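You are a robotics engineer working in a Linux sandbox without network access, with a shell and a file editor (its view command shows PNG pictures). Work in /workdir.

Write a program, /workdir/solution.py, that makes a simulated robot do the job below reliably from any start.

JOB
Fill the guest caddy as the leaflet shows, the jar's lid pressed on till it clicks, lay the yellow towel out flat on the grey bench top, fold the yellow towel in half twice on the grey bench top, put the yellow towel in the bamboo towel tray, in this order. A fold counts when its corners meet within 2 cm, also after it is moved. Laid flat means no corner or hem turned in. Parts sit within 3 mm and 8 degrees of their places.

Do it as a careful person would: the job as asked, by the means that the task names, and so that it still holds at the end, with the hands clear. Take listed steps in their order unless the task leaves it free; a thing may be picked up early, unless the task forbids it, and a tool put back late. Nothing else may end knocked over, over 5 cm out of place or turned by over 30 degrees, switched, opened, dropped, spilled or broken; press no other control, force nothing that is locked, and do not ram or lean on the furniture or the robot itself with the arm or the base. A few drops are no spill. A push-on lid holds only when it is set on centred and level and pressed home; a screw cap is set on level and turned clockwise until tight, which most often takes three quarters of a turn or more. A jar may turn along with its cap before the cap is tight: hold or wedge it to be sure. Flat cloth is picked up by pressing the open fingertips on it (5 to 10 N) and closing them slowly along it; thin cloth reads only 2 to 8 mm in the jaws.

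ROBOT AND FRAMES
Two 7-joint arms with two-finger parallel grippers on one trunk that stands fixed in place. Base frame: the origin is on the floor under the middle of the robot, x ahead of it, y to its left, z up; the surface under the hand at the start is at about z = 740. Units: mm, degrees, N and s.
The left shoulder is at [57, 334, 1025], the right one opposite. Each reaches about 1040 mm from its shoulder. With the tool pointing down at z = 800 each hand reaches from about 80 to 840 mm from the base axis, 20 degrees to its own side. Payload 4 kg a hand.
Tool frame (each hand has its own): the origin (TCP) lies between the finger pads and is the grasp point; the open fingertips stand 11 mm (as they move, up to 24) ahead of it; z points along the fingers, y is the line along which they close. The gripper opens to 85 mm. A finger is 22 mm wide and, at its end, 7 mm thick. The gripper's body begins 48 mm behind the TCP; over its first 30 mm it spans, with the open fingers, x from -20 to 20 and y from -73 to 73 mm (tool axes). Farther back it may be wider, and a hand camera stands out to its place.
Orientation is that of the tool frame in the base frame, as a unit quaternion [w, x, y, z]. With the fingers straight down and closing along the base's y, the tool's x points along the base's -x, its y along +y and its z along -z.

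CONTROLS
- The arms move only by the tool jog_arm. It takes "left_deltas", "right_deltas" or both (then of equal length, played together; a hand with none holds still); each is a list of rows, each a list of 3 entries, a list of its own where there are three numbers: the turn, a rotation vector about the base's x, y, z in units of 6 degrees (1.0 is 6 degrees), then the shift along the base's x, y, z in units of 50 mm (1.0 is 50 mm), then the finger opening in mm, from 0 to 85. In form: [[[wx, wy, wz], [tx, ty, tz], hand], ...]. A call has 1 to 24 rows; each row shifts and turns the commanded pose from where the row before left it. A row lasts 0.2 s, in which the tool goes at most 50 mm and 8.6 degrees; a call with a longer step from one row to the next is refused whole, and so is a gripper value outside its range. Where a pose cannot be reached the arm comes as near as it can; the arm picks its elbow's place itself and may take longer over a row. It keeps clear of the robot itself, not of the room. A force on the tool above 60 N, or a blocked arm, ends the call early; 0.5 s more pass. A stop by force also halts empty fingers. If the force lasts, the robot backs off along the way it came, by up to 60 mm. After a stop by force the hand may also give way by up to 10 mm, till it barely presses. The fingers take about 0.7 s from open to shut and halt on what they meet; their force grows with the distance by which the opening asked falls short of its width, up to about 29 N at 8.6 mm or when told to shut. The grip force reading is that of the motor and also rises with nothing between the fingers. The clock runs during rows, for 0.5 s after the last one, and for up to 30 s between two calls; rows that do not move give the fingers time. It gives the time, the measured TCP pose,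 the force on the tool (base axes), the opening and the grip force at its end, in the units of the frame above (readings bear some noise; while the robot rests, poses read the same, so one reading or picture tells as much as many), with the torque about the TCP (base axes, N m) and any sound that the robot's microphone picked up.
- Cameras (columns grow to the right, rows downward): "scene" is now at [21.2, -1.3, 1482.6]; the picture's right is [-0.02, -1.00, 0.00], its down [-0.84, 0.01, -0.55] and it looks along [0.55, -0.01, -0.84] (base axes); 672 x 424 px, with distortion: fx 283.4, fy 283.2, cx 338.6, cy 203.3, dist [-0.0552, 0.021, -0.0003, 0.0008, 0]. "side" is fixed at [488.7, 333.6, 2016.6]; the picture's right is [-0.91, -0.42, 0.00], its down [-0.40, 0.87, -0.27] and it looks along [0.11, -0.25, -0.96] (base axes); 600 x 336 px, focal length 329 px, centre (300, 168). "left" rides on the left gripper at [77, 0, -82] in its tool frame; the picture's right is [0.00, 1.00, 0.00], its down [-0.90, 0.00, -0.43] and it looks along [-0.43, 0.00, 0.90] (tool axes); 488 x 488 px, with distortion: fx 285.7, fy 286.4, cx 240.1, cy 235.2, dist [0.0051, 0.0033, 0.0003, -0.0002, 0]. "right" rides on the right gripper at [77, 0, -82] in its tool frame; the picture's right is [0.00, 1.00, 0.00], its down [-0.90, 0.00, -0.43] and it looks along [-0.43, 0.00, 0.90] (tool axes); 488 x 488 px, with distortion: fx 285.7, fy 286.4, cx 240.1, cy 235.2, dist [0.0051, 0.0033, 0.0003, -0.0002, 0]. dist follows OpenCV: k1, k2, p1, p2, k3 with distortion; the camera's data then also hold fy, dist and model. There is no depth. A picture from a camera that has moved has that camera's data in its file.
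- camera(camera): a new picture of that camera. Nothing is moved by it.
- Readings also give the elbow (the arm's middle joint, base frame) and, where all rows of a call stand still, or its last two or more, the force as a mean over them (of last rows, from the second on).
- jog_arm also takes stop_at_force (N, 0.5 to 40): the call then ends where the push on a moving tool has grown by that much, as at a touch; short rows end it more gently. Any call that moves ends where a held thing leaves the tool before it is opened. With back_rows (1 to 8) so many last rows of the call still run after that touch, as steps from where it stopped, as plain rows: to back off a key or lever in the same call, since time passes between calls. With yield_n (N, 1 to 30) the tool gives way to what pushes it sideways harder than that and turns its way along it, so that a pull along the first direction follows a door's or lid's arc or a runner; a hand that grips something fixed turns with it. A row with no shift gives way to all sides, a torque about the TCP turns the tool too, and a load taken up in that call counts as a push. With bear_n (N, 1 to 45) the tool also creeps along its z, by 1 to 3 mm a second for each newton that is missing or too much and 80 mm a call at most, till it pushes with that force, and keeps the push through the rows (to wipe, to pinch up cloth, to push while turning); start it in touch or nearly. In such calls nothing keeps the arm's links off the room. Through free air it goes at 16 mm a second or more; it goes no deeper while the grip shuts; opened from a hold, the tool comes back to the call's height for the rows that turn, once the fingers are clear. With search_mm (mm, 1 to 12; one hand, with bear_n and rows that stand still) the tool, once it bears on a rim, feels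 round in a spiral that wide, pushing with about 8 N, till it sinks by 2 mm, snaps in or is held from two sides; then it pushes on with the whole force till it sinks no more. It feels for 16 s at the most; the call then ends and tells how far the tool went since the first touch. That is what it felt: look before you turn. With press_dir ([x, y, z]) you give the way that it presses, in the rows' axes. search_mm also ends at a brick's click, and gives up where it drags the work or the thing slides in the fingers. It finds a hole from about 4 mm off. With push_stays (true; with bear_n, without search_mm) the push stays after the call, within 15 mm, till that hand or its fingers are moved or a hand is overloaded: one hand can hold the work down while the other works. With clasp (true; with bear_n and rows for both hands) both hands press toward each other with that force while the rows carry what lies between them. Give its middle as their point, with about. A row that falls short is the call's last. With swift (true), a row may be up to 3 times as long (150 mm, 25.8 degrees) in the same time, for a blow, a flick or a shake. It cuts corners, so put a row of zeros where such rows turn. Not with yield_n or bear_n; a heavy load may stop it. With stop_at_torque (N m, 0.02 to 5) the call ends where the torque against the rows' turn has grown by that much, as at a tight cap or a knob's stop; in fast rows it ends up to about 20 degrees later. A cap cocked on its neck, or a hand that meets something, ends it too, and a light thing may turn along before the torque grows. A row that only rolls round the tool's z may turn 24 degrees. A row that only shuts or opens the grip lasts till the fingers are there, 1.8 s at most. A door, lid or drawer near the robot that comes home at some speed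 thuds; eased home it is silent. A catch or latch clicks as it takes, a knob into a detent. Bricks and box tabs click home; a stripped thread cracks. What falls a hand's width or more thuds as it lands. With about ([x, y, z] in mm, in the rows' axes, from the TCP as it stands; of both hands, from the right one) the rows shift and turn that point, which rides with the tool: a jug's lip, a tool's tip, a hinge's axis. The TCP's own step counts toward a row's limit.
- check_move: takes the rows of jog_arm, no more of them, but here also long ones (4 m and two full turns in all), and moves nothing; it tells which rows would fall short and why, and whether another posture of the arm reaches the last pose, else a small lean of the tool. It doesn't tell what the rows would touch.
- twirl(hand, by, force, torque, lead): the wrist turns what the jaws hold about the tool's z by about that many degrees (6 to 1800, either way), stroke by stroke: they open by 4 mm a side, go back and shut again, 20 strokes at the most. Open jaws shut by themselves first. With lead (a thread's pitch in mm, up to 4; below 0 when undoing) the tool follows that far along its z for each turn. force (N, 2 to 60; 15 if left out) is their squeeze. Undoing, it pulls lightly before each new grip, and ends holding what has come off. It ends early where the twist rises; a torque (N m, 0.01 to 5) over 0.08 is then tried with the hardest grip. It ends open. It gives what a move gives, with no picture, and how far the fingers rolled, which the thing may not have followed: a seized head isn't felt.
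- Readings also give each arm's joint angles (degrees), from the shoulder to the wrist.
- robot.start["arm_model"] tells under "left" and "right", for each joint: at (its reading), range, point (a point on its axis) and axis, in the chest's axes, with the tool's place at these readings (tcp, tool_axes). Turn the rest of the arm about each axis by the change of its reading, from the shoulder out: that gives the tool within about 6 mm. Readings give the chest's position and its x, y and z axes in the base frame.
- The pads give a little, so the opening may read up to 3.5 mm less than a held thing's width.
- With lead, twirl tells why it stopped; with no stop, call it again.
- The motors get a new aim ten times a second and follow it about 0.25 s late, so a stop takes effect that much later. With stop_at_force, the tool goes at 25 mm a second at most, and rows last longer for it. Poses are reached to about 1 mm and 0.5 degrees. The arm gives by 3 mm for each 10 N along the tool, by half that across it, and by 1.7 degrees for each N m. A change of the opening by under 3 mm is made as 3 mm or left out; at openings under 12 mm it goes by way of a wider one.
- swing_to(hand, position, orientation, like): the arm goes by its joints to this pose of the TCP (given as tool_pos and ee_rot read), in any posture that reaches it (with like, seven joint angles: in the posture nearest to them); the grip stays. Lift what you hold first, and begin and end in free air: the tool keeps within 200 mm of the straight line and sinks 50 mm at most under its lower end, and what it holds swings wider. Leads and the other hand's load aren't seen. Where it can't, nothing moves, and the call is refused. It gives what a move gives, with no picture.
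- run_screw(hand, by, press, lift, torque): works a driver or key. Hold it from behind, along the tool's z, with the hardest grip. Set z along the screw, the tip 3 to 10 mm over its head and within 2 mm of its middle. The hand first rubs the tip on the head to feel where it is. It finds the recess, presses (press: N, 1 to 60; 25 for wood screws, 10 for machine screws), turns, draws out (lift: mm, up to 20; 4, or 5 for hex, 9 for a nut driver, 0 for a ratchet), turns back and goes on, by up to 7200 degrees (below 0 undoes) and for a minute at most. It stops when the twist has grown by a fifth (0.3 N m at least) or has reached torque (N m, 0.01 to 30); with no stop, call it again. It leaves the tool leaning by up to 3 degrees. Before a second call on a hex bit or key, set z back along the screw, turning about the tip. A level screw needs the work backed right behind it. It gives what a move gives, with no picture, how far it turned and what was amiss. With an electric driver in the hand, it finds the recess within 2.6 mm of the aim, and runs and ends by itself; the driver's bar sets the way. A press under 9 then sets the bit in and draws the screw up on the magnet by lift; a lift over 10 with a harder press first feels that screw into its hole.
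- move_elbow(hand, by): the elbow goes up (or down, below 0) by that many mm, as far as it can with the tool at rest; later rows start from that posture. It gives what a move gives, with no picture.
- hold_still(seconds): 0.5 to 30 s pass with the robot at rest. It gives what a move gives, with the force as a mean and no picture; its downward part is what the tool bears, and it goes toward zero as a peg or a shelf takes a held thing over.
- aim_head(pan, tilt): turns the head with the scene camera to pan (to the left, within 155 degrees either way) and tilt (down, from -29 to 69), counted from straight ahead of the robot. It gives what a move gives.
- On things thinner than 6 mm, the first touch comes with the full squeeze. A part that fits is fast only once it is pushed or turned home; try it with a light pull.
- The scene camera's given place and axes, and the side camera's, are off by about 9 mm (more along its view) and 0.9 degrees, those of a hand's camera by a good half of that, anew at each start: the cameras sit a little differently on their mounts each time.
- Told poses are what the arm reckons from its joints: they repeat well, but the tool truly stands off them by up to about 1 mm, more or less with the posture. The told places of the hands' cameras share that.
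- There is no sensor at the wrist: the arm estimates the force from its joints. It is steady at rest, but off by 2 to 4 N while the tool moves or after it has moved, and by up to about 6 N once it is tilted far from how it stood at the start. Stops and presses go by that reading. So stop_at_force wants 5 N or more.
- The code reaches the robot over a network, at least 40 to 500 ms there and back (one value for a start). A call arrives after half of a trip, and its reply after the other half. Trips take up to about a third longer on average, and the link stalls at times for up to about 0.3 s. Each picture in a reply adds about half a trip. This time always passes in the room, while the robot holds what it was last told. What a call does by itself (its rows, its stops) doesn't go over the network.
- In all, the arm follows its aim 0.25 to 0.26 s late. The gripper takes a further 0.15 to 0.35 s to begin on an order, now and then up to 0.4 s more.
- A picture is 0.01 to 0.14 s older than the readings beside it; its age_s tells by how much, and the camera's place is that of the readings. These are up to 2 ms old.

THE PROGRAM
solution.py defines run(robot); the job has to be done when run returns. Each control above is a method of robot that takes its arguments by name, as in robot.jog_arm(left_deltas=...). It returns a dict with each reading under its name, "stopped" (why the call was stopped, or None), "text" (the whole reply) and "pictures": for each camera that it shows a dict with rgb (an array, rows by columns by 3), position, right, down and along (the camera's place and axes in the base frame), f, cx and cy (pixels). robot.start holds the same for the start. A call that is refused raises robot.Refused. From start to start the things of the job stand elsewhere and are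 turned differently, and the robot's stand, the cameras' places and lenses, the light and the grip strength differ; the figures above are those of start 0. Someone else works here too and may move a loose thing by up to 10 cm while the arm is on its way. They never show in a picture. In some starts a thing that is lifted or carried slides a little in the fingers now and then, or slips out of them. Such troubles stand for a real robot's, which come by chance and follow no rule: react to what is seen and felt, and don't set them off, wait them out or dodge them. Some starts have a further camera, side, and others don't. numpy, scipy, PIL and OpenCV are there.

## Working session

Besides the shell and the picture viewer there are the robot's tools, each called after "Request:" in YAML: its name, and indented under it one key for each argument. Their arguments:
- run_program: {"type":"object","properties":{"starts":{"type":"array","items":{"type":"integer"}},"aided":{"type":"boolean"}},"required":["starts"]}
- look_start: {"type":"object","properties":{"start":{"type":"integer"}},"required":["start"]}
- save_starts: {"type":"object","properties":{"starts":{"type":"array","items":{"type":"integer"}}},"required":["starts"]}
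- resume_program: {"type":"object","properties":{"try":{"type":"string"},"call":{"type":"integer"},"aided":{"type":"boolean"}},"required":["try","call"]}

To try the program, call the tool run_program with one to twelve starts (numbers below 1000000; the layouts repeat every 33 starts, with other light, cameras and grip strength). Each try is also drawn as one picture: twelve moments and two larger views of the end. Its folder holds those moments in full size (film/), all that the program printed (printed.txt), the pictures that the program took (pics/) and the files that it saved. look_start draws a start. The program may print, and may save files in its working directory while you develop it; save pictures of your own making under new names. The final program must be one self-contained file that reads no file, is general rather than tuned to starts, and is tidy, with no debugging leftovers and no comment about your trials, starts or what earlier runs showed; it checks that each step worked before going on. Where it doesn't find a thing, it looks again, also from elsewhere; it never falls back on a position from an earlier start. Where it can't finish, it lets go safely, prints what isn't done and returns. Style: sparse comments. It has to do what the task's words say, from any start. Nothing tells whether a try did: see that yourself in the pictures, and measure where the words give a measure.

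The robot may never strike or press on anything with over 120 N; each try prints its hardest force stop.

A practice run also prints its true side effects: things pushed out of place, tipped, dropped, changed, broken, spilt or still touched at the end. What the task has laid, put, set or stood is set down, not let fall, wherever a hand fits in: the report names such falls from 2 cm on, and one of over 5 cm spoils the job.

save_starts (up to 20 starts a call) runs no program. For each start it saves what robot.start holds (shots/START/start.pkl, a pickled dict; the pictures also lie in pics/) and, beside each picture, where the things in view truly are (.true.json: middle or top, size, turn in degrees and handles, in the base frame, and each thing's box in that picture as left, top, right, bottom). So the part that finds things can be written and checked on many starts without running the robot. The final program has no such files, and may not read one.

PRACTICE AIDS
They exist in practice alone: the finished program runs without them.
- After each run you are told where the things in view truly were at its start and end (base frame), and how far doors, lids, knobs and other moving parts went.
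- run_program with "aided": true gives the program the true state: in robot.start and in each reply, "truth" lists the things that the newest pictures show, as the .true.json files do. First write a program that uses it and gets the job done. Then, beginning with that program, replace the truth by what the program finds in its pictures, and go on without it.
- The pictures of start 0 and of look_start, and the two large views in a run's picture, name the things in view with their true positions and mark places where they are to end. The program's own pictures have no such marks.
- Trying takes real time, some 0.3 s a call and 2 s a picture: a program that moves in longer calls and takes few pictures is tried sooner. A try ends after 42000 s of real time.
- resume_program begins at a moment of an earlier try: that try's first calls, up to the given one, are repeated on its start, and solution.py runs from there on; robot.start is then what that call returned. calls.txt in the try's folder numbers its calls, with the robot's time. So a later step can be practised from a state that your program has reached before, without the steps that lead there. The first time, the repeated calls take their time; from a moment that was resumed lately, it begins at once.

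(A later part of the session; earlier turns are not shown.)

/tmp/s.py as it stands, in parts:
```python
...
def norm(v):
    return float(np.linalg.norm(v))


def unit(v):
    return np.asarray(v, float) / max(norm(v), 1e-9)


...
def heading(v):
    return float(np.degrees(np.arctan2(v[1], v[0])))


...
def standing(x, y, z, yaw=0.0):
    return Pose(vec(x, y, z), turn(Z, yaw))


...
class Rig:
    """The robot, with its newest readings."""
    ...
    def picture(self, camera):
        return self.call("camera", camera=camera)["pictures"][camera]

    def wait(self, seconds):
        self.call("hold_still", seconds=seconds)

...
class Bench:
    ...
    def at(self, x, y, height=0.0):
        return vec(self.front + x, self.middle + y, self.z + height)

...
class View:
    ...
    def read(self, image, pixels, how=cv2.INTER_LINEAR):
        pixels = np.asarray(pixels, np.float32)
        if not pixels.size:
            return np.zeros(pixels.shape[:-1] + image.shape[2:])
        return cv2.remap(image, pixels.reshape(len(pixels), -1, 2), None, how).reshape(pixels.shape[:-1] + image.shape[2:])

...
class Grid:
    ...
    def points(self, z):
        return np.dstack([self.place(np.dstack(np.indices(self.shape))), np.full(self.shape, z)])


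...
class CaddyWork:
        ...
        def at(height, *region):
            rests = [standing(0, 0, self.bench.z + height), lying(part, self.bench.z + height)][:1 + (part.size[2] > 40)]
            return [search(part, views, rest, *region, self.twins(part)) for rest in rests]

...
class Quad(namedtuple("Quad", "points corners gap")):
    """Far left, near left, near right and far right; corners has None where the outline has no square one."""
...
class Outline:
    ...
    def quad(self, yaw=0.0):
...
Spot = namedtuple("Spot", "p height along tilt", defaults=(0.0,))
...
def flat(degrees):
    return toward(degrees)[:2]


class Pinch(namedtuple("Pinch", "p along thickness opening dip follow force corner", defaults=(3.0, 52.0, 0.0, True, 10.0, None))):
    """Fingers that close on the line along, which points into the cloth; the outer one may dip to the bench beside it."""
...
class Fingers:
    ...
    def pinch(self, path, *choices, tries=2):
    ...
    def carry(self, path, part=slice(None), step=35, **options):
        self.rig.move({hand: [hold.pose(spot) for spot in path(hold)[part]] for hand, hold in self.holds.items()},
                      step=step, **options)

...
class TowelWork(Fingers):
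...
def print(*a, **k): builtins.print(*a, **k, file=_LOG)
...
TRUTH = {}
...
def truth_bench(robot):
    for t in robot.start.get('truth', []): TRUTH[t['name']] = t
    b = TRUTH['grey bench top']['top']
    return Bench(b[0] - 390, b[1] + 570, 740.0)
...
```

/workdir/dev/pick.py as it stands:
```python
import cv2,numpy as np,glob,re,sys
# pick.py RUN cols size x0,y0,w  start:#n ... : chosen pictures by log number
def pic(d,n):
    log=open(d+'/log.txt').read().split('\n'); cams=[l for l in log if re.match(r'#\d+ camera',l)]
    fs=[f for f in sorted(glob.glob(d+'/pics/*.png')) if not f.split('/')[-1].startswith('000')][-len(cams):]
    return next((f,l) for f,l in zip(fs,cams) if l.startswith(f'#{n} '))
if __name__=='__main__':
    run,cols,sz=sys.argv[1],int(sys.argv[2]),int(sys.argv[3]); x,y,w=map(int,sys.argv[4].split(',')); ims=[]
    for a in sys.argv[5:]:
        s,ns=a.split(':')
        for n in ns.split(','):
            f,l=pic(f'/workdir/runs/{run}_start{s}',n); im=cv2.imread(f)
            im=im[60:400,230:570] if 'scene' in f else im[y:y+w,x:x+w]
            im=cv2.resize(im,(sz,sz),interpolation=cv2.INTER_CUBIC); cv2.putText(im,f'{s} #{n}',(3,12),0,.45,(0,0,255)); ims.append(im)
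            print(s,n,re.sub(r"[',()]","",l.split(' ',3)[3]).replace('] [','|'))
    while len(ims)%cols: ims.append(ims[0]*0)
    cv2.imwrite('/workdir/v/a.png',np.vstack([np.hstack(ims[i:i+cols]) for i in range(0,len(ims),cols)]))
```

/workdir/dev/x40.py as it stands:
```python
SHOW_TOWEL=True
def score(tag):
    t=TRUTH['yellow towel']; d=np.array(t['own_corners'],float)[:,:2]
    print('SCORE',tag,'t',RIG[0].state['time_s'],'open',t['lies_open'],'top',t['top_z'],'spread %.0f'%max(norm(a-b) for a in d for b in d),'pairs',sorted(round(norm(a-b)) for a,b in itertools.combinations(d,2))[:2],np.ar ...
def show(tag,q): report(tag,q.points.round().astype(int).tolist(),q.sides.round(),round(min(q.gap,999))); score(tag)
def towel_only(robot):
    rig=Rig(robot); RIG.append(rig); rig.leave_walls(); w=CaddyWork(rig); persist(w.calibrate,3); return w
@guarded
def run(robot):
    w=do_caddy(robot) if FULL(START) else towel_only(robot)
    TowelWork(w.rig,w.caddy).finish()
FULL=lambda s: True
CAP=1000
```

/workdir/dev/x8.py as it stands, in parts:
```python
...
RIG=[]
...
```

```bash
cd /workdir; for r in 050 051 052 053; do echo == $r; grep -E "pinched|SCORE|goal|tilts|corner|camera|Trouble" runs/${r}_start11/log.txt | cut -c1-190; done; ls runs/053_start11/pics
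```

```text
== 050
#3 camera right ('[[685, -21, 745], [687, -315, 743], [289, -322, 743], [288, -27, 753]]', 1.0, 753.0)
SCORE flat t 141.6 open 1.0 top 753.0 spread 497 pairs [294, 295] [[685, -21, 745], [687, -315, 743], [289, -322, 743], [288, -27, 753]]
  > pinched [6.0, 6.0]
#13 camera left ('[[435, -2, 743], [262, -244, 748], [436, -376, 872], [610, -135, 863]]', 0.62, 894.0)
  > corner left None true [435.  -2.] expected [431.6 -15.7]
#14 camera right ('[[435, -2, 743], [262, -244, 748], [436, -376, 872], [610, -135, 863]]', 0.62, 894.0)
  > corner right (array([ 261.9, -234.6]), 89, 6) true [ 262. -244.] expected [ 258.4 -254.3]
  > goal [-4.3  9.   0. ] -1.8 277
#16 camera right ('[[435, -2, 743], [262, -244, 748], [346, -304, 850], [523, -66, 847]]', 0.52, 876.0)
#17 camera left ('[[435, -2, 743], [262, -244, 748], [346, -303, 850], [523, -66, 848]]', 0.52, 876.0)
#19 camera right ('[[435, -2, 743], [262, -244, 748], [296, -264, 748], [469, -25, 750]]', 0.52, 775.0)
#20 camera left ('[[435, -2, 743], [262, -244, 748], [296, -265, 748], [469, -25, 750]]', 0.52, 775.0)
#23 camera right ('[[435, -2, 743], [262, -244, 748], [295, -263, 749], [461, -24, 751]]', 0.52, 779.0)
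#24 camera left ('[[435, -2, 743], [262, -244, 748], [295, -263, 749], [461, -24, 751]]', 0.52, 779.0)
#29 camera right ('[[435, -2, 743], [262, -244, 748], [295, -263, 749], [461, -24, 751]]', 0.52, 779.0)
SCORE fold1 t 202.9 open 0.52 top 779.0 spread 297 pairs [34, 38] [[435, -2, 743], [262, -244, 748], [295, -263, 749], [461, -24, 751]]
  > pinched [10.1, 6.7]
#39 camera left ('[[306, -211, 743], [408, -52, 820], [517, -107, 743], [424, -227, 743]]', 0.35, 846.0)
  > corner left (array([ 303.2, -204.5]), 95, 9) true [ 306. -211.] expected [ 303.2 -189.5]
#40 camera right ('[[306, -211, 743], [408, -52, 820], [517, -107, 743], [424, -227, 743]]', 0.35, 846.0)
  > corner right (array([ 463.1, -307.1]), 108, 109) true [ 424. -227.] expected [ 463.8 -305.2]
  > goal [-7.  -4.7  0. ] 3.1 190
#42 camera right ('[[306, -212, 743], [358, -120, 821], [510, -116, 743], [423, -227, 743]]', 0.3, 849.0)
#43 camera left ('[[306, -212, 743], [358, -120, 821], [510, -116, 743], [423, -227, 743]]', 0.3, 849.0)
#45 camera right ('[[306, -213, 743], [338, -148, 767], [511, -124, 743], [423, -227, 743]]', 0.29, 803.0)
#46 camera left ('[[306, -213, 743], [338, -148, 767], [511, -124, 743], [423, -227, 743]]', 0.29, 803.0)
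#49 camera right ('[[307, -215, 743], [328, -182, 749], [511, -120, 743], [425, -226, 743]]', 0.29, 803.0)
#50 camera left ('[[307, -215, 743], [328, -182, 749], [511, -120, 743], [425, -226, 743]]', 0.29, 803.0)
#54 camera right ('[[307, -215, 743], [328, -182, 749], [511, -120, 743], [425, -226, 743]]', 0.29, 803.0)
SCORE fold2 t 255.2 open 0.29 top 803.0 spread 225 pairs [39, 107] [[307, -215, 743], [328, -182, 749], [511, -120, 743], [425, -226, 743]]
== 051
#1 camera scene ('[[685, -21, 745], [687, -315, 743], [289, -322, 743], [288, -27, 753]]', 1.0, 753.0)
SCORE flat t 132.1 open 1.0 top 753.0 spread 497 pairs [294, 295] [[685, -21, 745], [687, -315, 743], [289, -322, 743], [288, -27, 753]]
  > pinched [4.1, 4.3]
#11 camera left ('[[439, -7, 743], [262, -246, 748], [371, -327, 869], [544, -96, 866]]', 0.53, 899.0)
  > corner left (array([434.6, -10.1]), 88, -82) true [439.  -7.] expected [431.4 -16.1]
#12 camera right ('[[439, -7, 743], [262, -246, 748], [371, -327, 869], [544, -96, 866]]', 0.53, 899.0)
  > corner right (array([ 255. , -250.8]), 87, 6) true [ 262. -246.] expected [ 258.6 -253.9]
  > goal [-0.5 10.1  0. ] -0.5 297
#14 camera left ('[[439, -7, 743], [262, -245, 748], [291, -261, 755], [468, -29, 748]]', 0.49, 772.0)
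  > tilts [42, 26]
#16 camera left ('[[440, -8, 743], [263, -248, 746], [271, -246, 750], [464, -26, 748]]', 0.49, 776.0)
#18 camera left ('[[440, -8, 743], [263, -248, 745], [271, -246, 749], [464, -26, 748]]', 0.49, 775.0)
#21 camera right ('[[440, -8, 743], [263, -248, 745], [271, -246, 749], [464, -26, 748]]', 0.49, 775.0)
SCORE fold1 t 182.6 open 0.49 top 775.0 spread 299 pairs [8, 30] [[440, -8, 743], [263, -248, 745], [271, -246, 749], [464, -26, 748]]
== 052
#1 camera scene ('[[685, -21, 745], [687, -315, 743], [289, -322, 743], [288, -27, 753]]', 1.0, 753.0)
SCORE flat t 132.1 open 1.0 top 753.0 spread 497 pairs [294, 295] [[685, -21, 745], [687, -315, 743], [289, -322, 743], [288, -27, 753]]
  > pinched [4.3, 6.7]
#11 camera left ('[[245, -23, 743], [249, -320, 748], [391, -315, 870], [388, -26, 874]]', 0.52, 900.0)
  > corner left (array([242.6, -29.5]), 88, -44) true [245. -23.] expected [255. -28.]
#12 camera right ('[[245, -23, 743], [249, -320, 748], [390, -315, 870], [388, -26, 874]]', 0.52, 900.0)
  > corner right (array([ 245.2, -312.4]), 89, 43) true [ 249. -320.] expected [ 255. -322.]
  > goal [-8.   3.5  0. ] 0.8 297
#14 camera left ('[[245, -23, 743], [249, -320, 748], [285, -313, 775], [283, -22, 773]]', 0.47, 788.0)
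  > tilts [52, 52]
#16 camera left ('[[245, -23, 743], [249, -321, 745], [249, -309, 750], [248, -35, 752]]', 0.47, 779.0)
#18 camera left ('[[245, -23, 743], [249, -321, 745], [249, -309, 750], [248, -35, 752]]', 0.47, 779.0)
#23 camera right ('[[245, -23, 743], [249, -321, 745], [249, -309, 750], [248, -35, 752]]', 0.47, 779.0)
SCORE fold1 t 185.7 open 0.47 top 779.0 spread 298 pairs [12, 12] [[245, -23, 743], [249, -321, 745], [249, -309, 750], [248, -35, 752]]
  > pinched [8.9, 8.9]
#34 camera right ('[[373, -275, 833], [233, -258, 743], [325, -303, 743], [381, -270, 852]]', 0.29, 863.0)
  > corner right (array([ 239.3, -261.3]), 92, 37) true [ 233. -258.] expected [ 255. -274.]
#35 camera left ('[[373, -275, 833], [233, -258, 743], [325, -303, 743], [381, -270, 852]]', 0.29, 863.0)
  > corner left (array([ 243.4, -109.5]), 125, -22) true [ 233. -258.] expected [255. -76.]
  > goal [-16.8  -8.8   0. ] -4.0 149
#37 camera left ('[[302, -289, 786], [228, -256, 743], [318, -303, 743], [319, -286, 799]]', 0.26, 807.0)
  > tilts [52, 52]
#39 camera left ('[[236, -277, 743], [227, -255, 743], [317, -304, 743], [337, -243, 823]]', 0.27, 823.0)
#41 camera left ('[[236, -277, 743], [227, -255, 743], [317, -304, 743], [296, -204, 788]]', 0.27, 797.0)
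#45 camera right ('[[236, -277, 743], [227, -255, 743], [317, -304, 743], [296, -204, 788]]', 0.27, 797.0)
SCORE fold2 t 249.5 open 0.27 top 797.0 spread 102 pairs [24, 85] [[236, -277, 743], [227, -255, 743], [317, -304, 743], [296, -204, 788]]
== 053
#1 camera scene ('[[685, -21, 745], [687, -315, 743], [289, -322, 743], [288, -27, 753]]', 1.0, 753.0)
SCORE flat t 132.1 open 1.0 top 753.0 spread 497 pairs [294, 295] [[685, -21, 745], [687, -315, 743], [289, -322, 743], [288, -27, 753]]
  > pinched [6.5, 6.7]
#10 camera left ('[[647, -28, 834], [641, -322, 830], [502, -318, 743], [506, -26, 753]]', 0.52, 864.0)
  > corner left (array([500.9, -28. ]), 88, -44) true [506. -26.] expected [535. -28.]
#11 camera right ('[[647, -28, 833], [642, -322, 830], [502, -318, 743], [506, -26, 753]]', 0.52, 864.0)
  > corner right (array([ 502., -326.]), 91, 45) true [ 502. -318.] expected [ 535. -322.]
  > goal [-31.   3.   0.] -0.8 292
#13 camera left ('[[586, -19, 764], [568, -312, 754], [504, -319, 743], [506, -26, 754]]', 0.51, 773.0)
  > tilts [38, 48]
#15 camera left ('[[586, -19, 761], [575, -312, 755], [504, -319, 743], [506, -26, 753]]', 0.51, 776.0)
#17 camera left ('[[581, -16, 756], [575, -312, 755], [504, -319, 743], [506, -26, 753]]', 0.51, 766.0)
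#19 camera left ('[[581, -16, 756], [575, -312, 755], [504, -319, 743], [506, -26, 753]]', 0.51, 766.0)
#20 camera right ('[[581, -16, 756], [575, -312, 755], [504, -319, 743], [506, -26, 753]]', 0.51, 766.0)
SCORE fold0 t 181.1 open 0.51 top 766.0 spread 313 pairs [71, 76] [[581, -16, 756], [575, -312, 755], [504, -319, 743], [506, -26, 753]]
#31 camera right ('[[508, -62, 759], [328, -294, 760], [279, -272, 743], [452, -35, 752]]', 0.51, 761.0)
SCORE fold1 t 223.9 open 0.51 top 761.0 spread 311 pairs [54, 62] [[508, -62, 759], [328, -294, 760], [279, -272, 743], [452, -35, 752]]
079_scene.json
079_scene.png
080_scene.json
080_scene.png
092_left.json
092_left.png
093_right.json
093_right.png
095_left.json
095_left.png
097_left.json
097_left.png
100_left.json
100_left.png
102_left.json
102_left.png
103_right.json
103_right.png
117_right.json
117_right.png
```

```bash
cd /workdir; python3 dev/pick.py 052 2 440 0,0,488 11:14,16,18,23; grep -A8 "^@guarded" runs/052_start11/solution.py | tail -9 | cut -c1-200; grep -E "^class V" runs/052_start11/solution.py; grep -E "^V\.|; V\." runs/052_start11/solution.py
```

```text
11 14 [[245 -23 743|249 -320 748|285 -313 775|283 -22 773]] 0.47 788.0
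11 16 [[245 -23 743|249 -321 745|249 -309 750|248 -35 752]] 0.47 779.0
11 18 [[245 -23 743|249 -321 745|249 -309 750|248 -35 752]] 0.47 779.0
11 23 [[245 -23 743|249 -321 745|249 -309 750|248 -35 752]] 0.47 779.0
@guarded
def run(robot):
    w=setup(robot); w.rig.picture('scene'); score('flat')
    q=Quad(np.array([[685,-21],[288,-27],[289,-322],[687,-315.]]),0,0)
    h=w.halve(q); show('fold1',h); c=own()
    if max(norm(c[0]-c[3]),norm(c[1]-c[2]))>22: return
    h=h._replace(points=h.points+[1,9])
    show('fold2',w.quarter(h,294))
CAP=1e9
class View:
class V: short=3; H=45; e=0; final=14; press=0; under2=True; sag=0; tilt=0; truth=False; pics=False
V.pics=V.truth=True; V.tilt=52; V.final=24
```

View /workdir/v/a.png

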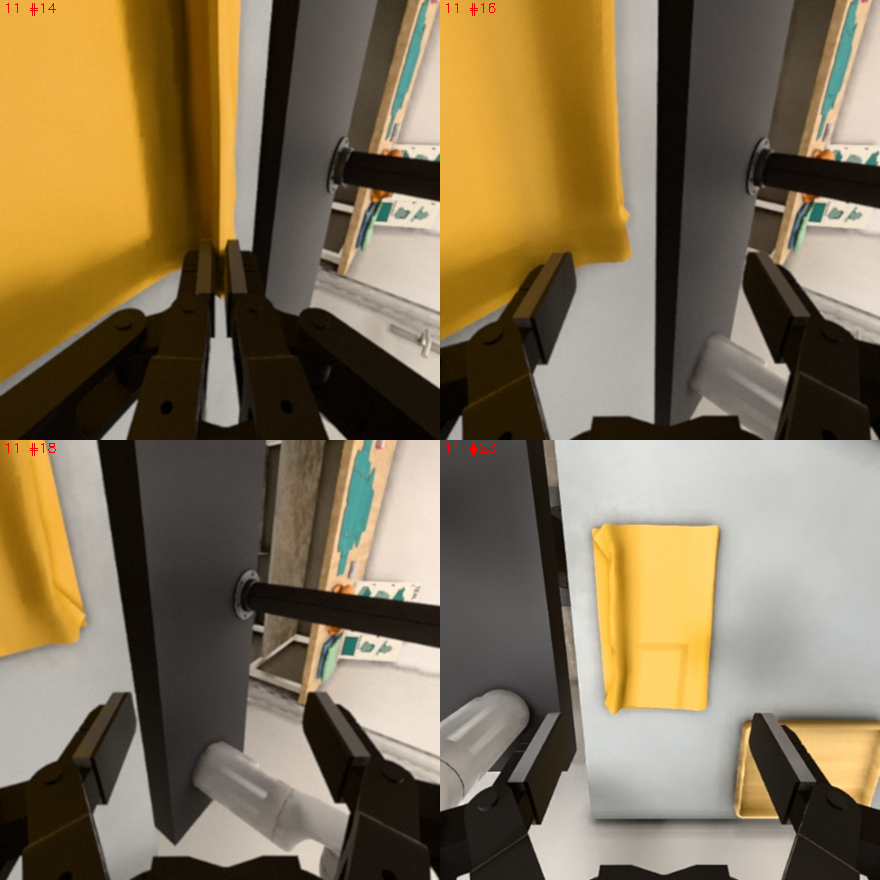

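```bash
cd /workdir; cat dev/folds.py | cut -c1-240; for r in $(ls runs | cut -d_ -f1 | sort -u | tail -26); do d=$(ls -d runs/${r}_* | head -1); n=$(ls -d runs/${r}_* | wc -l); echo "$r n=$n $(grep -oE 'SKEW[A-Z_, ]*= *[-0-9., ]+' $d/solution.py | head -1) $(grep -ciE 'skew' $d/solution.py) $(grep -c 'SCORE fold1' runs/${r}_*/log.txt 2>/dev/null | grep -vc ':0$')"; done
```

```text
# folds.py RUN... : top leaf minus bottom leaf after fold 1 (L, R); after fold 2 the same pairs, and the step between the pairs' middles
import sys,glob,re,numpy as np
for run in sys.argv[1:]:
  for d in sorted(glob.glob(f'/workdir/runs/{run}_start*')):
    log=open(d+'/log.txt').read(); out=[d.split('start')[-1]]
    S={m[1]:(float(m[2]),int(m[3]),np.array(eval(m[4]),float)[:,:2]) for m in re.finditer(r'SCORE (\w+) t ([\d.]+) .*spread (\d+) .*?(\[\[.*\]\])',log)}
    Q={m[1]:(np.array(eval(m[2]),float),re.sub(r'\. *',' ',m[3]).strip()) for m in re.finditer(r'> (fold1|fold2|slid) (\[\[.*?\]\]) \[(.*?)\]',log)}
    out.append('T%d B%d'%(log.count('> Trouble'),log.count('> blunt')))
    if 'fold1' in S:
        c=S['flat'][2]; m=c.mean(0); I={('F' if p[0]>m[0] else 'N')+('L' if p[1]>m[1] else 'R'):i for i,p in enumerate(c)}
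        out.append('t%.0f%s'%(S['flat'][0],'' if (I['FR']-I['FL'])%4==1 else ' acw'))
        t,b=('F','N') if 'CARRY' in log else ('N','F')
        f=S['fold1'][2]; ac=f[I[b+'L']]-f[I[b+'R']]; w=np.linalg.norm(ac); ac/=w; A=np.array([[ac[1],-ac[0]],ac]); ix=[I[k] for k in (b+'L',t+'L',b+'R',t+'R')]
        L0,L1,R0,R1=f[ix]@A.T; out.append('F1 L%+3.0f%+3.0f R%+3.0f%+3.0f w%.0f'%(*(L1-L0),*(R1-R0),w)+(' [%s]'%Q['fold1'][1] if 'fold1' in Q else ''))
        if 'fold2' in S:
            o=L0; L0,L1,R0,R1=S['fold2'][2][ix]@A.T; q=Q['fold1'][0]@A.T
            out.append('F2 R%+3.0f%+3.0f mid%+3.0f%+3.0f R1-q%+3.0f%+3.0f moved%+3.0f%+3.0f sp%d [%s]'%(*(R1-R0),*(R0+R1-L0-L1)/2,*(R1-q[1]),*(L0-o),S['fold2'][1],Q['fold2'][1]))
    out+=['%s%d'%(k[0],S[k][1]) for k in ('slid','tray') if k in S]
    if len(out)>2: print(*out,sep='|')
029 n=1  0 1
030 n=1  0 1
031 n=1  0 1
032 n=12  0 7
033 n=1  0 1
034 n=1  0 1
035 n=1  0 1
036 n=1  0 1
037 n=1  0 1
038 n=1  0 1
039 n=1  0 1
040 n=1  0 1
041 n=1  0 1
042 n=1  0 1
043 n=1  0 1
044 n=1  0 1
045 n=1  0 1
046 n=1  0 1
047 n=12 SKEW, FOLD_TILT, BERTH_YAW = 18.0, 48.0, -36.0 3 10
048 n=12 SKEW, FOLD_TILT, BERTH_YAW = 18.0, 48.0, -36.0 3 0
049 n=12 SKEW, FOLD_TILT, BERTH_YAW = 18.0, 48.0, -36.0 3 9
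050 n=1 SKEW, FOLD_TILT, BERTH_YAW = 18.0, 48.0, -36.0 3 1
051 n=1 SKEW, FOLD_TILT, BERTH_YAW = 18.0, 48.0, -36.0 3 1
052 n=1 SKEW, FOLD_TILT, BERTH_YAW = 18.0, 48.0, -36.0 3 1
053 n=1 SKEW, FOLD_TILT, BERTH_YAW = 18.0, 48.0, -36.0 3 1
054 n=12 SKEW, FOLD_TILT, BERTH_YAW = 18.0, 48.0, -36.0 4 9
```

```bash
cd /workdir; python3 dev/folds.py 032 047 2>&1 | cut -c1-170; for r in 036 037 038 039 040 041 042 043 044 045 046; do echo "$r: $(tail -12 runs/${r}_start*/solution.py | grep -E '^V\.|; V\.|^class V' | cut -c1-160 | tr '\n' ' ') :: $(grep -hE 'SCORE fold' runs/${r}_start*/log.txt | sed -E 's/ t [0-9.]+ open [0-9.]+//' | tr -d ' ' | cut -c1-120| tr '\n' ' ')"; done
```

```text
67|T1 B0|t337|F1 L-18 -3 R +2 -5 w296 [202 301 197 296]|F2 R -5+31 mid -9-15 R1-q -1 -5 moved +1 -6 sp37 [203 162 193 148]|s38|t34
69|T2 B0|t335 acw|F1 L-31-11 R -0-12 w296 [212 300 200 295]|F2 R -6+40 mid -4-15 R1-q +2 +2 moved -5 -8 sp44 [203 152 199 140]|s48|t47
71|T2 B0|t370|F1 L -9 +6 R -6 +5 w297 [201 301 200 300]|F2 R -6+12 mid +0 +1 R1-q +1 -2 moved +0 -4 sp13 [209 150 202 146]|s14|t16
80|T0 B0|t194|F1 L-17 -2 R +2 -4 w296 [202 300 198 297]|F2 R -5+32 mid -5-16 R1-q -2 -4 moved -3 -5 sp35 [207 162 193 138]|s35|t31
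82|T1 B0|t282|F1 L-15 -6 R +4 -6 w296 [202 302 196 297]|F2 R -2+26 mid -6 -2 R1-q +4 +7 moved +2 -4 sp26 [208 163 198 138]|s27|t29
83|T0 B0|t319|F1 L-14 +5 R -6 +6 w296 [202 301 201 299]|F2 R -0+15 mid +1 -1 R1-q +9 +0 moved +2 -3 sp15 [212 155 193 141]|s15|t16
87|T0 B0|t204|F1 L -9 -5 R +4 -5 w297 [201 299 196 297]|F2 R +2+35 mid -6-18 R1-q -1 -6 moved -1 -8 sp41 [202 166 198 143]|s41|t38
90|T0 B0|t265|F1 L-12 +2 R +1 -1 w295 [66 296 168 319]|F2 R-14+52 mid -9-76 R1-q-35-56 moved +1 -5 sp103 [200 126 205 124]|s106|t110
94|T0 B0|t204|F1 L-12 -4 R +5 -5 w296 [200 299 197 296]|F2 R +3+36 mid -2 -6 R1-q +2 -4 moved -4-15 sp36 [196 166 197 148]|s37|t38
96|T1 B0|t349|F1 L-11 +1 R +4 -1 w295 [202 300 196 298]|F2 R +2+28 mid +5 -5 R1-q +8 -3 moved -2 -8 sp28 [210 153 191 132]|s29|t27
036:  :: 
037:  :: SCOREfold1open0.52top761.0spread300[[335,-22,743],[332,-321,745],[327,-322,752],[332,-27,761]] SCOREfold2open0.24top785.0spread87[[332,-230,767],[334,-316,745],[328,-317,751],[331,-232,777]] 
038:  :: SCOREfold2open0.27top775.0spread69[[343,-242,743],[330,-212,760],[325,-216,766],[351,-173,743]] 
039:  :: 
040:  :: SCOREfold2open0.27top770.0spread31[[336,-289,770],[330,-311,743],[324,-311,749],[327,-319,756]] 
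041:  :: 
042:  :: SCOREfold2open0.28top775.0spread22[[361,-288,763],[354,-296,743],[351,-308,749],[358,-309,755]] 
043:  :: SCOREfold2open0.28top775.0spread22[[341,-287,767],[338,-297,744],[332,-307,750],[337,-308,758]] 
044:  :: SCOREfold1open0.52top758.0spread312[[375,-19,743],[372,-317,743],[359,-331,745],[359,-33,745]] SCOREfold2open0.27top779.0spread22[[393,-312,769],[391,-316,743],[381,-331,746],[378,-323,758]] 
045:  :: 
046:  :: SCOREfold1open0.53top761.0spread307[[314,-21,743],[308,-319,744],[304,-328,751],[312,-33,761]] 
```

```bash
cd /workdir; cat > dev/x47.py <<'E'
MOCK='V' in os.environ
def own(): return np.array(TRUTH['yellow towel']['own_corners'],float)
def setup(robot):
    rig=Rig(robot); RIG.append(rig); b=rig.bench=truth_bench(robot)
    c=TRUTH['walnut guest caddy']; w=TowelWork(rig,standing(*c['centre'][:2],740,c['yaw'])); w.lane=b.middle-165
    w.tray=standing(*b.at(420,-440))
    return w
def variant():
    ls=open('/workdir/dev/queue.txt').read().strip().split('\n')
    if not MOCK: open('/workdir/dev/queue.txt','w').write('\n'.join(ls[1:]))
    return eval('dict(%s)'%ls[0])
def say(*a): print(*a); builtins.print(*a)
def trial(w,quad,skew=18,skr=None,inset=15,opening=56,bl=0,br=0,poses=((0,0,0),(65,0,0))):
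    rig=w.rig
    def measure(tag):
        rig.picture('scene'); f=own(); ac=unit((f[0]-f[1])*[1,1,0]); A=np.array([[ac[1],-ac[0],0],ac,Z])
        say('H',tag,*(A@(f[3]-f[0])).round().astype(int),'/',*(A@(f[2]-f[1])).round().astype(int),'w',round(norm(f[0]-f[1])),round(norm(f[2]-f[3])),'z',round(f[0,2]),round(f[1,2]))
    left,right=quad.points[:2].mean(0),quad.points[2:].mean(0); across=unit(left-right); yaw=heading(across)-90
    skews={w.left:skew,w.right:skew if skr is None else skr}
    pinches={h:Pinch(p-inset*h.side*across+b*flat(yaw),yaw+skews[h],3,opening,follow=False) for h,p,b in zip(rig.hands,(left,right),(bl,br))}
    def hang(tl,tr,y): return lambda hold:[Spot(hold.pinch.p+2*hold.hand.side*across-40*flat(yaw),225,yaw+y,tl if hold.hand.side>0 else tr)]
    up=lambda hold:[Spot(hold.pinch.p,70,yaw),Spot(hold.pinch.p,205,yaw)]
    w.pinch(lambda hold:up(hold)+[s for p in poses for s in hang(*p)(hold)],pinches); say('o',w.left.opening,w.right.opening); w.carry(up,step=35)
    for p in poses:
        w.carry(hang(*p)); rig.wait(0.5); measure(p)
@guarded
def run(robot):
    w=setup(robot); v=variant(); say(v)
    trial(w,Quad(np.array([[685,-21],[288,-27],[289,-322],[687,-315.]]),0,0),**v)
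CAP=1e9
E
cat > dev/queue.txt <<'E'
skew=18,poses=((0,0,0),(65,65,0),(65,0,0),(65,-40,0),(0,0,0),(0,0,40),(0,0,-40))
skew=0
skew=35
skew=18,inset=33
skew=35,inset=33
skew=35,inset=24,opening=66
E
cat dev/build.sh; cat dev/mockall.sh; cat dev/fake42.py | head -30; dev/build.sh x8.py x40.py x47.py; dev/mockall.sh fake42.py 11; tail -12 /tmp/mock_11.txt | cut -c1-200
```

```text
#!/bin/bash
# build.sh EXPERIMENT : parts + dev logging + experiment
cd /workdir; cat dev/p[1-8][0-9]_*.py dev/dev_common.py $(for f in "$@"; do echo dev/$f; done) > solution.py
#!/bin/bash
# mockall.sh FAKE [starts] : plans of all layouts with the kinematic mock
cd /workdir; cat solution.py dev/$1 > /tmp/s.py; shift
one(){ V=0 N=$1 python3 dev/mock.py $1 /tmp/s.py > /tmp/mock_$1.txt 2>&1; }; export -f one
echo ${@:-$(seq 0 32)} | tr ' ' '\n' | OMP_NUM_THREADS=1 xargs -P2 -I{} bash -c 'one {}'
def _true(sh):
    t=TRUTH[NAMES[sh.name]]; return standing(*t['centre'][:2],t['foot_top_z'][0],t['yaw'] if sh.period else 0)
LYING={int(k):v for k,v in [a.split(':') for a in os.environ.get('LY','').split()]}
def search(sh,views,rest,centre=None,*a,**k):
    if centre is not None and sh is not CADDY: return Sighting(rest.shifted(centre*[1,1,0]),1,1,1)
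    if sh.size[2]>40 and os.environ.get('LY2'):
        r=np.random.default_rng(START+int(sh.hue)); b=RIG[0].bench
        return Sighting(standing(*b.at(r.uniform(120,260),r.uniform(150,480))[:2],0,r.uniform(0,360))@Pose(vec(-sh.size[2]/2,0,740+sh.size[0]),turn(Y,90)),1,1,1) if sh.name==os.environ['LY2'] else Sighting(_true(sh),1,1,1)
    return Sighting(_true(sh),1,1,1)
def fit(sh,pose,*a,**k): return Sighting(pose,1,1,1)
def find_bench(*v):
    b=TRUTH['grey bench top']['top']; return Bench(b[0]-390,b[1]+570,740.)
_sg=Hand.set_grip
def _set(h,o):
    _sg(h,o)
    if o==0: h.rig.state['left_opening']=W[0]
Hand.set_grip=_set
CaddyWork.holding=lambda s,g: True
CaddyWork.clicked=lambda s: s.hand.pose.p[2]<830 or getattr(s,'_c',0) 
_pl=CaddyWork.press_lid
def _pl2(s): s._c=0; CaddyWork.clicked=lambda s: True; _pl(s)
CaddyWork.press_lid=_pl2
_plan=CaddyWork.choose; W=[0]
def _p(s,part):
    t=_plan(s,part); W[0]=t.grip.width; return t
CaddyWork.choose=_p
SHOW_TOWEL=False
_n=[0]; B=[]
def _poly(pts):
    pts=np.array(pts,float); rim=np.vstack([np.linspace(a,b,200)[:-1] for a,b in zip(pts,np.roll(pts,-1,0))]); return Outline(rim,np.zeros(len(rim)))
H (0, 0, 0) 48 15 23 / 42 -108 -10 w 136 259 z 743 754
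#22 jog_a t=0.0 w=1  l [446.6 -37.2 989.1] j[43 33 -1 72  1 75  6] F[0. 0. 0.] o3.5 r [ 447.9 -305.7  989. ] j[-14  16 -22 100   7  65 120] F[0. 0. 0.] o3.5  
#23 hold_ t=0.0 w=1 {'seconds': 0.5} l [446.6 -37.2 989.1] j[43 33 -1 72  1 75  6] F[0. 0. 0.] o3.5 r [ 447.9 -305.7  989. ] j[-14  16 -22 100   7  65 120] F[0. 0. 0.] o3.5  
#24 camera scene 
H (0, 0, 40) 48 15 23 / 42 -108 -10 w 136 259 z 743 754
H (0, 0, 40) 48 15 23 / 42 -108 -10 w 136 259 z 743 754
#25 jog_a t=0.0 w=1  l [446.6 -37.2 989.1] j[ 33  35 -20  71  11  76  78] F[0. 0. 0.] o3.5 r [ 447.9 -305.7  989. ] j[ -3  15  -8 101   2  65  45] F[0. 0. 0.] o3.5  
#26 hold_ t=0.0 w=1 {'seconds': 0.5} l [446.6 -37.2 989.1] j[ 33  35 -20  71  11  76  78] F[0. 0. 0.] o3.5 r [ 447.9 -305.7  989. ] j[ -3  15  -8 101   2  65  45] F[0. 0. 0.] o3.5  
#27 camera scene 
H (0, 0, -40) 48 15 23 / 42 -108 -10 w 136 259 z 743 754
H (0, 0, -40) 48 15 23 / 42 -108 -10 w 136 259 z 743 754
1.3138234615325928
```

Request:
resume_program:
  try: "018_start11"
  call: 58
  aided: true

```text
start 11: the program ran to its end; ended at 182 s after 27 calls; force stops 0; side effects: guest towel is still touched; picture: runs/055_start11/film.png
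truly, at the start (base frame, mm): walnut guest caddy middle [614.0, 190.0, 753.0], turned -112.0 degrees; green shampoo bottle middle [730.0, 430.0, 786.0], turned -86.0 degrees; yellow conditioner bottle middle [723.0, 519.0, 786.0], turned -86.0 degrees; blue shower gel bottle middle [733.0, 385.0, 786.0], turned -86.0 degrees; pink body milk bottle middle [727.0, 475.0, 786.0], turned -86.0 degrees; cotton pad jar middle [655.0, 494.0, 769.0], turned -86.0 degrees; white tumbler middle [662.0, 399.0, 785.0], turned -86.0 degrees; guest soap dish middle [523.0, 472.0, 754.0], turned -86.0 degrees; lavender soap bar middle [588.0, 484.0, 758.0], turned -86.0 degrees; wooden jar lid middle [592.0, 394.0, 754.0], turned -86.0 degrees; yellow towel middle [622.0, -98.0, 762.0], its own corners [[636.0, 6.0, 743.0], [538.0, -87.0, 754.0], [489.0, -192.0, 744.0], [680.0, -18.0, 766.0]], 25% lying open; grey bench top top [600.0, -10.0, 740.0], turned -90.0 degrees; bamboo towel tray top [630.0, -450.0, 746.0], turned -90.0 degrees; cream toiletries tray middle [624.0, 442.0, 746.0], turned -86.0 degrees
truly, at the end (base frame, mm): walnut guest caddy middle [614.0, 190.0, 753.0], turned -112.0 degrees; green shampoo bottle middle [730.0, 430.0, 786.0], turned -86.0 degrees; yellow conditioner bottle middle [723.0, 519.0, 786.0], turned -86.0 degrees; blue shower gel bottle middle [733.0, 385.0, 786.0], turned -86.0 degrees; pink body milk bottle middle [727.0, 475.0, 786.0], turned -86.0 degrees; cotton pad jar middle [655.0, 494.0, 769.0], turned -86.0 degrees; white tumbler middle [662.0, 399.0, 785.0], turned -86.0 degrees; guest soap dish middle [523.0, 472.0, 754.0], turned -86.0 degrees; lavender soap bar middle [588.0, 484.0, 758.0], turned -86.0 degrees; wooden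 jar lid middle [592.0, 394.0, 754.0], turned -86.0 degrees; yellow towel middle [448.0, -168.0, 877.0], its own corners [[453.0, -31.0, 782.0], [447.0, -320.0, 786.0], [438.0, -307.0, 783.0], [424.0, -21.0, 788.0]], 7% lying open; grey bench top top [600.0, -10.0, 740.0], turned -90.0 degrees; bamboo towel tray top [630.0, -450.0, 746.0], turned -90.0 degrees; bamboo towel tray middle [630.0, -450.0, 754.0], turned -90.0 degrees
{'skew': 18, 'poses': ((0, 0, 0), (65, 65, 0), (65, 0, 0), (65, -40, 0), (0, 0, 0), (0, 0, 40), (0, 0, -40))}
o 6.7 7.2
H (0, 0, 0) -30 -2 5 / -8 6 0 w 296 289 z 782 782
H (65, 65, 0) -45 -5 7 / -16 1 9 w 292 287 z 801 786
H (65, 0, 0) -50 -2 8 / -8 9 1 w 292 285 z 802 781
H (65, -40, 0) -45 4 8 / -16 14 -10 w 294 286 z 801 798
H (0, 0, 0) -32 2 5 / -11 7 -2 w 294 290 z 780 782
H (0, 0, 40) -46 -10 5 / -10 3 -1 w 291 281 z 782 783
H (0, 0, -40) -28 11 6 / -10 13 -3 w 289 287 z 782 786
```

Request:
resume_program:
  try: "018_start11"
  call: 58
  aided: true

```text
start 11: the program ran to its end; ended at 158 s after 12 calls; force stops 0; side effects: guest towel is still touched; picture: runs/056_start11/film.png
truly, at the start (base frame, mm): walnut guest caddy middle [614.0, 190.0, 753.0], turned -112.0 degrees; green shampoo bottle middle [730.0, 430.0, 786.0], turned -86.0 degrees; yellow conditioner bottle middle [723.0, 519.0, 786.0], turned -86.0 degrees; blue shower gel bottle middle [733.0, 385.0, 786.0], turned -86.0 degrees; pink body milk bottle middle [727.0, 475.0, 786.0], turned -86.0 degrees; cotton pad jar middle [655.0, 494.0, 769.0], turned -86.0 degrees; white tumbler middle [662.0, 399.0, 785.0], turned -86.0 degrees; guest soap dish middle [523.0, 472.0, 754.0], turned -86.0 degrees; lavender soap bar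 middle [588.0, 484.0, 758.0], turned -86.0 degrees; wooden jar lid middle [592.0, 394.0, 754.0], turned -86.0 degrees; yellow towel middle [622.0, -98.0, 762.0], its own corners [[636.0, 6.0, 743.0], [538.0, -87.0, 754.0], [489.0, -192.0, 744.0], [680.0, -18.0, 766.0]], 25% lying open; grey bench top top [600.0, -10.0, 740.0], turned -90.0 degrees; bamboo towel tray top [630.0, -450.0, 746.0], turned -90.0 degrees; cream toiletries tray middle [624.0, 442.0, 746.0], turned -86.0 degrees
truly, at the end (base frame, mm): walnut guest caddy middle [614.0, 190.0, 753.0], turned -112.0 degrees; green shampoo bottle middle [730.0, 430.0, 786.0], turned -86.0 degrees; yellow conditioner bottle middle [723.0, 519.0, 786.0], turned -86.0 degrees; blue shower gel bottle middle [733.0, 385.0, 786.0], turned -86.0 degrees; pink body milk bottle middle [727.0, 475.0, 786.0], turned -86.0 degrees; cotton pad jar middle [655.0, 494.0, 769.0], turned -86.0 degrees; white tumbler middle [662.0, 399.0, 785.0], turned -86.0 degrees; guest soap dish middle [523.0, 472.0, 754.0], turned -86.0 degrees; lavender soap bar middle [588.0, 484.0, 758.0], turned -86.0 degrees; wooden jar lid middle [592.0, 394.0, 754.0], turned -86.0 degrees; yellow towel middle [443.0, -165.0, 886.0], its own corners [[454.0, -11.0, 804.0], [441.0, -304.0, 782.0], [435.0, -307.0, 784.0], [409.0, -21.0, 810.0]], 7% lying open; grey bench top top [600.0, -10.0, 740.0], turned -90.0 degrees; bamboo towel tray top [630.0, -450.0, 746.0], turned -90.0 degrees; bamboo towel tray middle [630.0, -450.0, 754.0], turned -90.0 degrees
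{'skew': 0}
o 4.1 6.7
H (0, 0, 0) -25 -13 4 / -9 -6 1 w 296 290 z 782 783
H (65, 0, 0) -44 -11 6 / -6 -3 2 w 294 289 z 804 782
```

Request:
resume_program:
  try: "018_start11"
  call: 58
  aided: true

```text
start 11: the program ran to its end; ended at 159 s after 12 calls; force stops 0; side effects: guest towel is still touched; picture: runs/057_start11/film.png
truly, at the start (base frame, mm): walnut guest caddy middle [614.0, 190.0, 753.0], turned -112.0 degrees; green shampoo bottle middle [730.0, 430.0, 786.0], turned -86.0 degrees; yellow conditioner bottle middle [723.0, 519.0, 786.0], turned -86.0 degrees; blue shower gel bottle middle [733.0, 385.0, 786.0], turned -86.0 degrees; pink body milk bottle middle [727.0, 475.0, 786.0], turned -86.0 degrees; cotton pad jar middle [655.0, 494.0, 769.0], turned -86.0 degrees; white tumbler middle [662.0, 399.0, 785.0], turned -86.0 degrees; guest soap dish middle [523.0, 472.0, 754.0], turned -86.0 degrees; lavender soap bar middle [588.0, 484.0, 758.0], turned -86.0 degrees; wooden jar lid middle [592.0, 394.0, 754.0], turned -86.0 degrees; yellow towel middle [622.0, -98.0, 762.0], its own corners [[636.0, 6.0, 743.0], [538.0, -87.0, 754.0], [489.0, -192.0, 744.0], [680.0, -18.0, 766.0]], 25% lying open; grey bench top top [600.0, -10.0, 740.0], turned -90.0 degrees; bamboo towel tray top [630.0, -450.0, 746.0], turned -90.0 degrees; cream toiletries tray middle [624.0, 442.0, 746.0], turned -86.0 degrees
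truly, at the end (base frame, mm): walnut guest caddy middle [614.0, 190.0, 753.0], turned -112.0 degrees; green shampoo bottle middle [730.0, 430.0, 786.0], turned -86.0 degrees; yellow conditioner bottle middle [723.0, 519.0, 786.0], turned -86.0 degrees; blue shower gel bottle middle [733.0, 385.0, 786.0], turned -86.0 degrees; pink body milk bottle middle [727.0, 475.0, 786.0], turned -86.0 degrees; cotton pad jar middle [655.0, 494.0, 769.0], turned -86.0 degrees; white tumbler middle [662.0, 399.0, 785.0], turned -86.0 degrees; guest soap dish middle [523.0, 472.0, 754.0], turned -86.0 degrees; lavender soap bar middle [588.0, 484.0, 758.0], turned -86.0 degrees; wooden jar lid middle [592.0, 394.0, 754.0], turned -86.0 degrees; yellow towel middle [445.0, -166.0, 883.0], its own corners [[443.0, -20.0, 797.0], [440.0, -316.0, 783.0], [437.0, -301.0, 783.0], [415.0, -17.0, 801.0]], 7% lying open; grey bench top top [600.0, -10.0, 740.0], turned -90.0 degrees; bamboo towel tray top [630.0, -450.0, 746.0], turned -90.0 degrees; bamboo towel tray middle [630.0, -450.0, 754.0], turned -90.0 degrees
{'skew': 35}
o 5.5 5.5
H (0, 0, 0) -33 7 7 / -1 15 -1 w 297 291 z 780 784
H (65, 0, 0) -28 3 4 / -3 15 0 w 296 285 z 797 783
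```

Request:
resume_program:
  try: "018_start11"
  call: 58
  aided: true

```text
start 11: the program ran to its end; ended at 157 s after 12 calls; force stops 0; side effects: guest towel is still touched; picture: runs/058_start11/film.png
truly, at the start (base frame, mm): walnut guest caddy middle [614.0, 190.0, 753.0], turned -112.0 degrees; green shampoo bottle middle [730.0, 430.0, 786.0], turned -86.0 degrees; yellow conditioner bottle middle [723.0, 519.0, 786.0], turned -86.0 degrees; blue shower gel bottle middle [733.0, 385.0, 786.0], turned -86.0 degrees; pink body milk bottle middle [727.0, 475.0, 786.0], turned -86.0 degrees; cotton pad jar middle [655.0, 494.0, 769.0], turned -86.0 degrees; white tumbler middle [662.0, 399.0, 785.0], turned -86.0 degrees; guest soap dish middle [523.0, 472.0, 754.0], turned -86.0 degrees; lavender soap bar middle [588.0, 484.0, 758.0], turned -86.0 degrees; wooden jar lid middle [592.0, 394.0, 754.0], turned -86.0 degrees; yellow towel middle [622.0, -98.0, 762.0], its own corners [[636.0, 6.0, 743.0], [538.0, -87.0, 754.0], [489.0, -192.0, 744.0], [680.0, -18.0, 766.0]], 25% lying open; grey bench top top [600.0, -10.0, 740.0], turned -90.0 degrees; bamboo towel tray top [630.0, -450.0, 746.0], turned -90.0 degrees; cream toiletries tray middle [624.0, 442.0, 746.0], turned -86.0 degrees
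truly, at the end (base frame, mm): walnut guest caddy middle [614.0, 190.0, 753.0], turned -112.0 degrees; green shampoo bottle middle [730.0, 430.0, 786.0], turned -86.0 degrees; yellow conditioner bottle middle [723.0, 519.0, 786.0], turned -86.0 degrees; blue shower gel bottle middle [733.0, 385.0, 786.0], turned -86.0 degrees; pink body milk bottle middle [727.0, 475.0, 786.0], turned -86.0 degrees; cotton pad jar middle [655.0, 494.0, 769.0], turned -86.0 degrees; white tumbler middle [662.0, 399.0, 785.0], turned -86.0 degrees; guest soap dish middle [523.0, 472.0, 754.0], turned -86.0 degrees; lavender soap bar middle [588.0, 484.0, 758.0], turned -86.0 degrees; wooden jar lid middle [592.0, 394.0, 754.0], turned -86.0 degrees; yellow towel middle [444.0, -162.0, 886.0], its own corners [[465.0, -29.0, 798.0], [446.0, -303.0, 781.0], [440.0, -297.0, 782.0], [418.0, -14.0, 806.0]], 9% lying open; grey bench top top [600.0, -10.0, 740.0], turned -90.0 degrees; bamboo towel tray top [630.0, -450.0, 746.0], turned -90.0 degrees; bamboo towel tray middle [630.0, -450.0, 754.0], turned -90.0 degrees
{'skew': 18, 'inset': 33}
o 4.3 7.7
H (0, 0, 0) -30 -1 7 / -8 5 1 w 295 290 z 780 782
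H (65, 0, 0) -50 12 8 / -8 5 1 w 275 285 z 798 781
```

```bash
cat /workdir/dev/queue.txt
```

```text
skew=35,inset=33
skew=35,inset=24,opening=66
```

```bash
cd /workdir; for d in 054_start165 054_start177 049_start135; do echo == $d; grep -E "> (quad|Trouble|tip|peaks|blunt|span|pinched)" runs/$d/log.txt | cut -c1-170; done
```

```text
== 054_start165
  > quad [[754, -30], [603, 22], [551, -214], [593, -218]] [1, 0, 1, 0] 31 [233.  52. 350.  47.] [139.  55.] -16 0.26
  > pinched [6.5]
  > tip (array([298.4,   1.2]), 76, 451)
  > pinched [6.8]
  > span 458.76798781904574
  > peaks []
  > blunt [ 218.5 -145.3]
  > pinched [4.8]
  > quad [[680, -11], [331, -48], [339, -344], [689, -311]] [0, 1, 1, 1] 35 [41. -2. 40. -6.] [ 24. -13.] 6 0.89
  > Trouble stopped in row 20 (right hand): the arm was blocked (upper arm on something outside); the commanded pose is now the measured one
  > quad [[681, -9], [331, -48], [339, -343], [690, -310]] [0, 1, 1, 1] 36 [40. -2. 40. -7.] [ 24. -12.] 6 0.89
  > quad [[635, -16], [239, -18], [239, -309], [617, -310]] [1, 1, 1, 0] 18 [-4.  2. 15. -1.] [-54.   2.] 0 1.01
  > pinched [7.9, 6.0]
  > quad [[640, -34], [245, -32], [237, -318], [608, -333]] [1, 1, 1, 0] 14 [-3.  8. 21. -6.] [-54. -14.] -1 1.0
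  > quad [[735, -14], [340, -44], [359, -334], [735, -316]] [1, 1, 1, 0] 16 [-4.  3. 15. -8.] [ 56. -12.] 4 1.02
  > quad [[641, -22], [242, -18], [237, -312], [617, -320]] [1, 1, 1, 0] 16 [-7. -0. 12. -5.] [-52.  -3.] -1 1.02
  > pinched [7.6, 4.0]
  > quad [[639, -30], [244, -31], [247, -317], [625, -332]] [1, 1, 1, 1] 5 [-4.  8. 13. -8.] [-48. -12.] -1 0.99
== 054_start177
  > quad [[799, -112], [645, -70], [621, -315], [667, -318]] [1, 1, 1, 0] 33 [233.  47. 345.  50.] [193.   8.] -13 0.26
  > pinched [4.3]
  > tip (array([ 331.2, -120.4]), 101, 375)
  > Trouble the towel was not held by a corner
  > quad [[407, -157], [277, -135], [297, -516], [311, -521]] [0, 1, 0, 0] 53 [261. -88. 378. -82.] [-166. -120.] -11 0.42
  > pinched [4.3]
  > tip (array([ 401.5, -143.5]), 94, 367)
  > Trouble the towel was not held by a corner
  > quad [[403, -144], [265, -164], [310, -535], [329, -519]] [1, 0, 1, 0] 40 [253. -79. 367. -88.] [-163. -128.] 13 0.39
  > pinched [9.6]
  > tip (array([ 302.9, -191.8]), 86, 309)
  > Trouble the towel was not held by a corner
  > quad [[304, -191], [195, -324], [305, -529], [395, -472]] [1, 0, 0, 0] 22 [220.  61. 285.  -1.] [-189. -167.] 44 0.34
  > pinched [6.0]
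  > tip (array([ 449.4, -137.1]), 94, 388)
  > pinched [0.0]
  > pinched [4.8]
  > span 425.1876175492709
  > peaks [array([ 198.3, -209.5]), array([ 200.2, -163.3])]
  > pinched [8.9]
  > quad [[691, -60], [656, -66], [392, -400], [697, -404]] [1, 0, 1, 1] 30 [ 356. -132.   87.  -50.] [119. -21.] 0 0.55
  > Trouble the towel cannot be taken there
  > quad [[692, -60], [656, -65], [394, -400], [697, -405]] [1, 0, 1, 1] 31 [ 356. -132.   89.  -51.] [120. -21.] 0 0.55
  > Trouble the towel cannot be taken there
  > quad [[693, -60], [658, -65], [395, -400], [699, -406]] [1, 0, 1, 1] 30 [ 357. -131.   88.  -52.] [122. -21.] 0 0.55
  > pinched [8.4]
  > tip (array([319. , -56.7]), 92, 438)
  > pinched [4.1]
  > Trouble stopped in row 3 (left hand): the held thing left the tool; the commanded pose is now the measured one
  > quad [[298, -5], [274, -43], [264, -308], [454, -266]] [1, 0, 0, 0] 54 [347.  28. 197. -10.] [-167.   56.] 20 0.44
  > pinched [2.4]
  > Trouble stopped in row 3 (right hand): the held thing left the tool; the commanded pose is now the measured one
== 049_start135
  > quad [[830, -151], [681, -72], [608, -319], [646, -316]] [1, 1, 1, 0] 36 [224.  37. 354.  47.] [199. -18.] -22 0.27
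  > pinched [6.7]
  > tip (array([ 448.4, -194.9]), 98, 329)
  > Trouble the towel was not held by a corner
  > quad [[496, -274], [448, -197], [303, -521], [389, -553]] [0, 1, 1, 1] 49 [301. -62. 300.  -5.] [ -83. -190.] -39 0.35
  > pinched [7.1]
  > tip (array([ 448. , -148.3]), 93, 372)
  > Trouble the towel was not held by a corner
  > quad [[462, -175], [395, -177], [296, -532], [374, -527]] [0, 0, 1, 0] 98 [325. -74. 315. -69.] [-111. -156.] 3 0.4
  > pinched [8.0]
  > tip (array([ 384.9, -229.3]), 97, 277)
  > Trouble the towel was not held by a corner
  > quad [[490, -325], [383, -233], [276, -520], [356, -516]] [0, 1, 1, 0] 41 [251. -12. 312.  61.] [-116. -202.] -25 0.32
  > pinched [6.7]
  > tip (array([ 364.1, -227. ]), 92, 277)
  > Trouble the towel was not held by a corner
  > quad [[493, -289], [362, -228], [291, -540], [441, -511]] [1, 1, 1, 0] 26 [248. -26. 239.  67.] [ -96. -195.] -6 0.37
  > pinched [6.3]
  > tip (array([ 568.8, -314.2]), 95, 307)
  > Trouble the towel was not held by a corner
  > quad [[519, -262], [295, -471], [301, -514], [568, -316]] [0, 0, 1, 1] 90 [ 86. 250.  60. 221.] [ -72. -194.] 40 0.32
  > pinched [0.0]
  > pinched [4.4]
  > tip (array([ 435.1, -140.3]), 107, 377)
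  > Trouble the towel was not held by a corner
  > quad [[542, -233], [431, -148], [281, -519], [433, -476]] [0, 1, 1, 0] 31 [ 253. -107.  235.   27.] [ -71. -147.] -9 0.43
  > pinched [5.2]
  > tip (array([ 631.5, -156.7]), 89, 461)
  > pinched [4.4]
```

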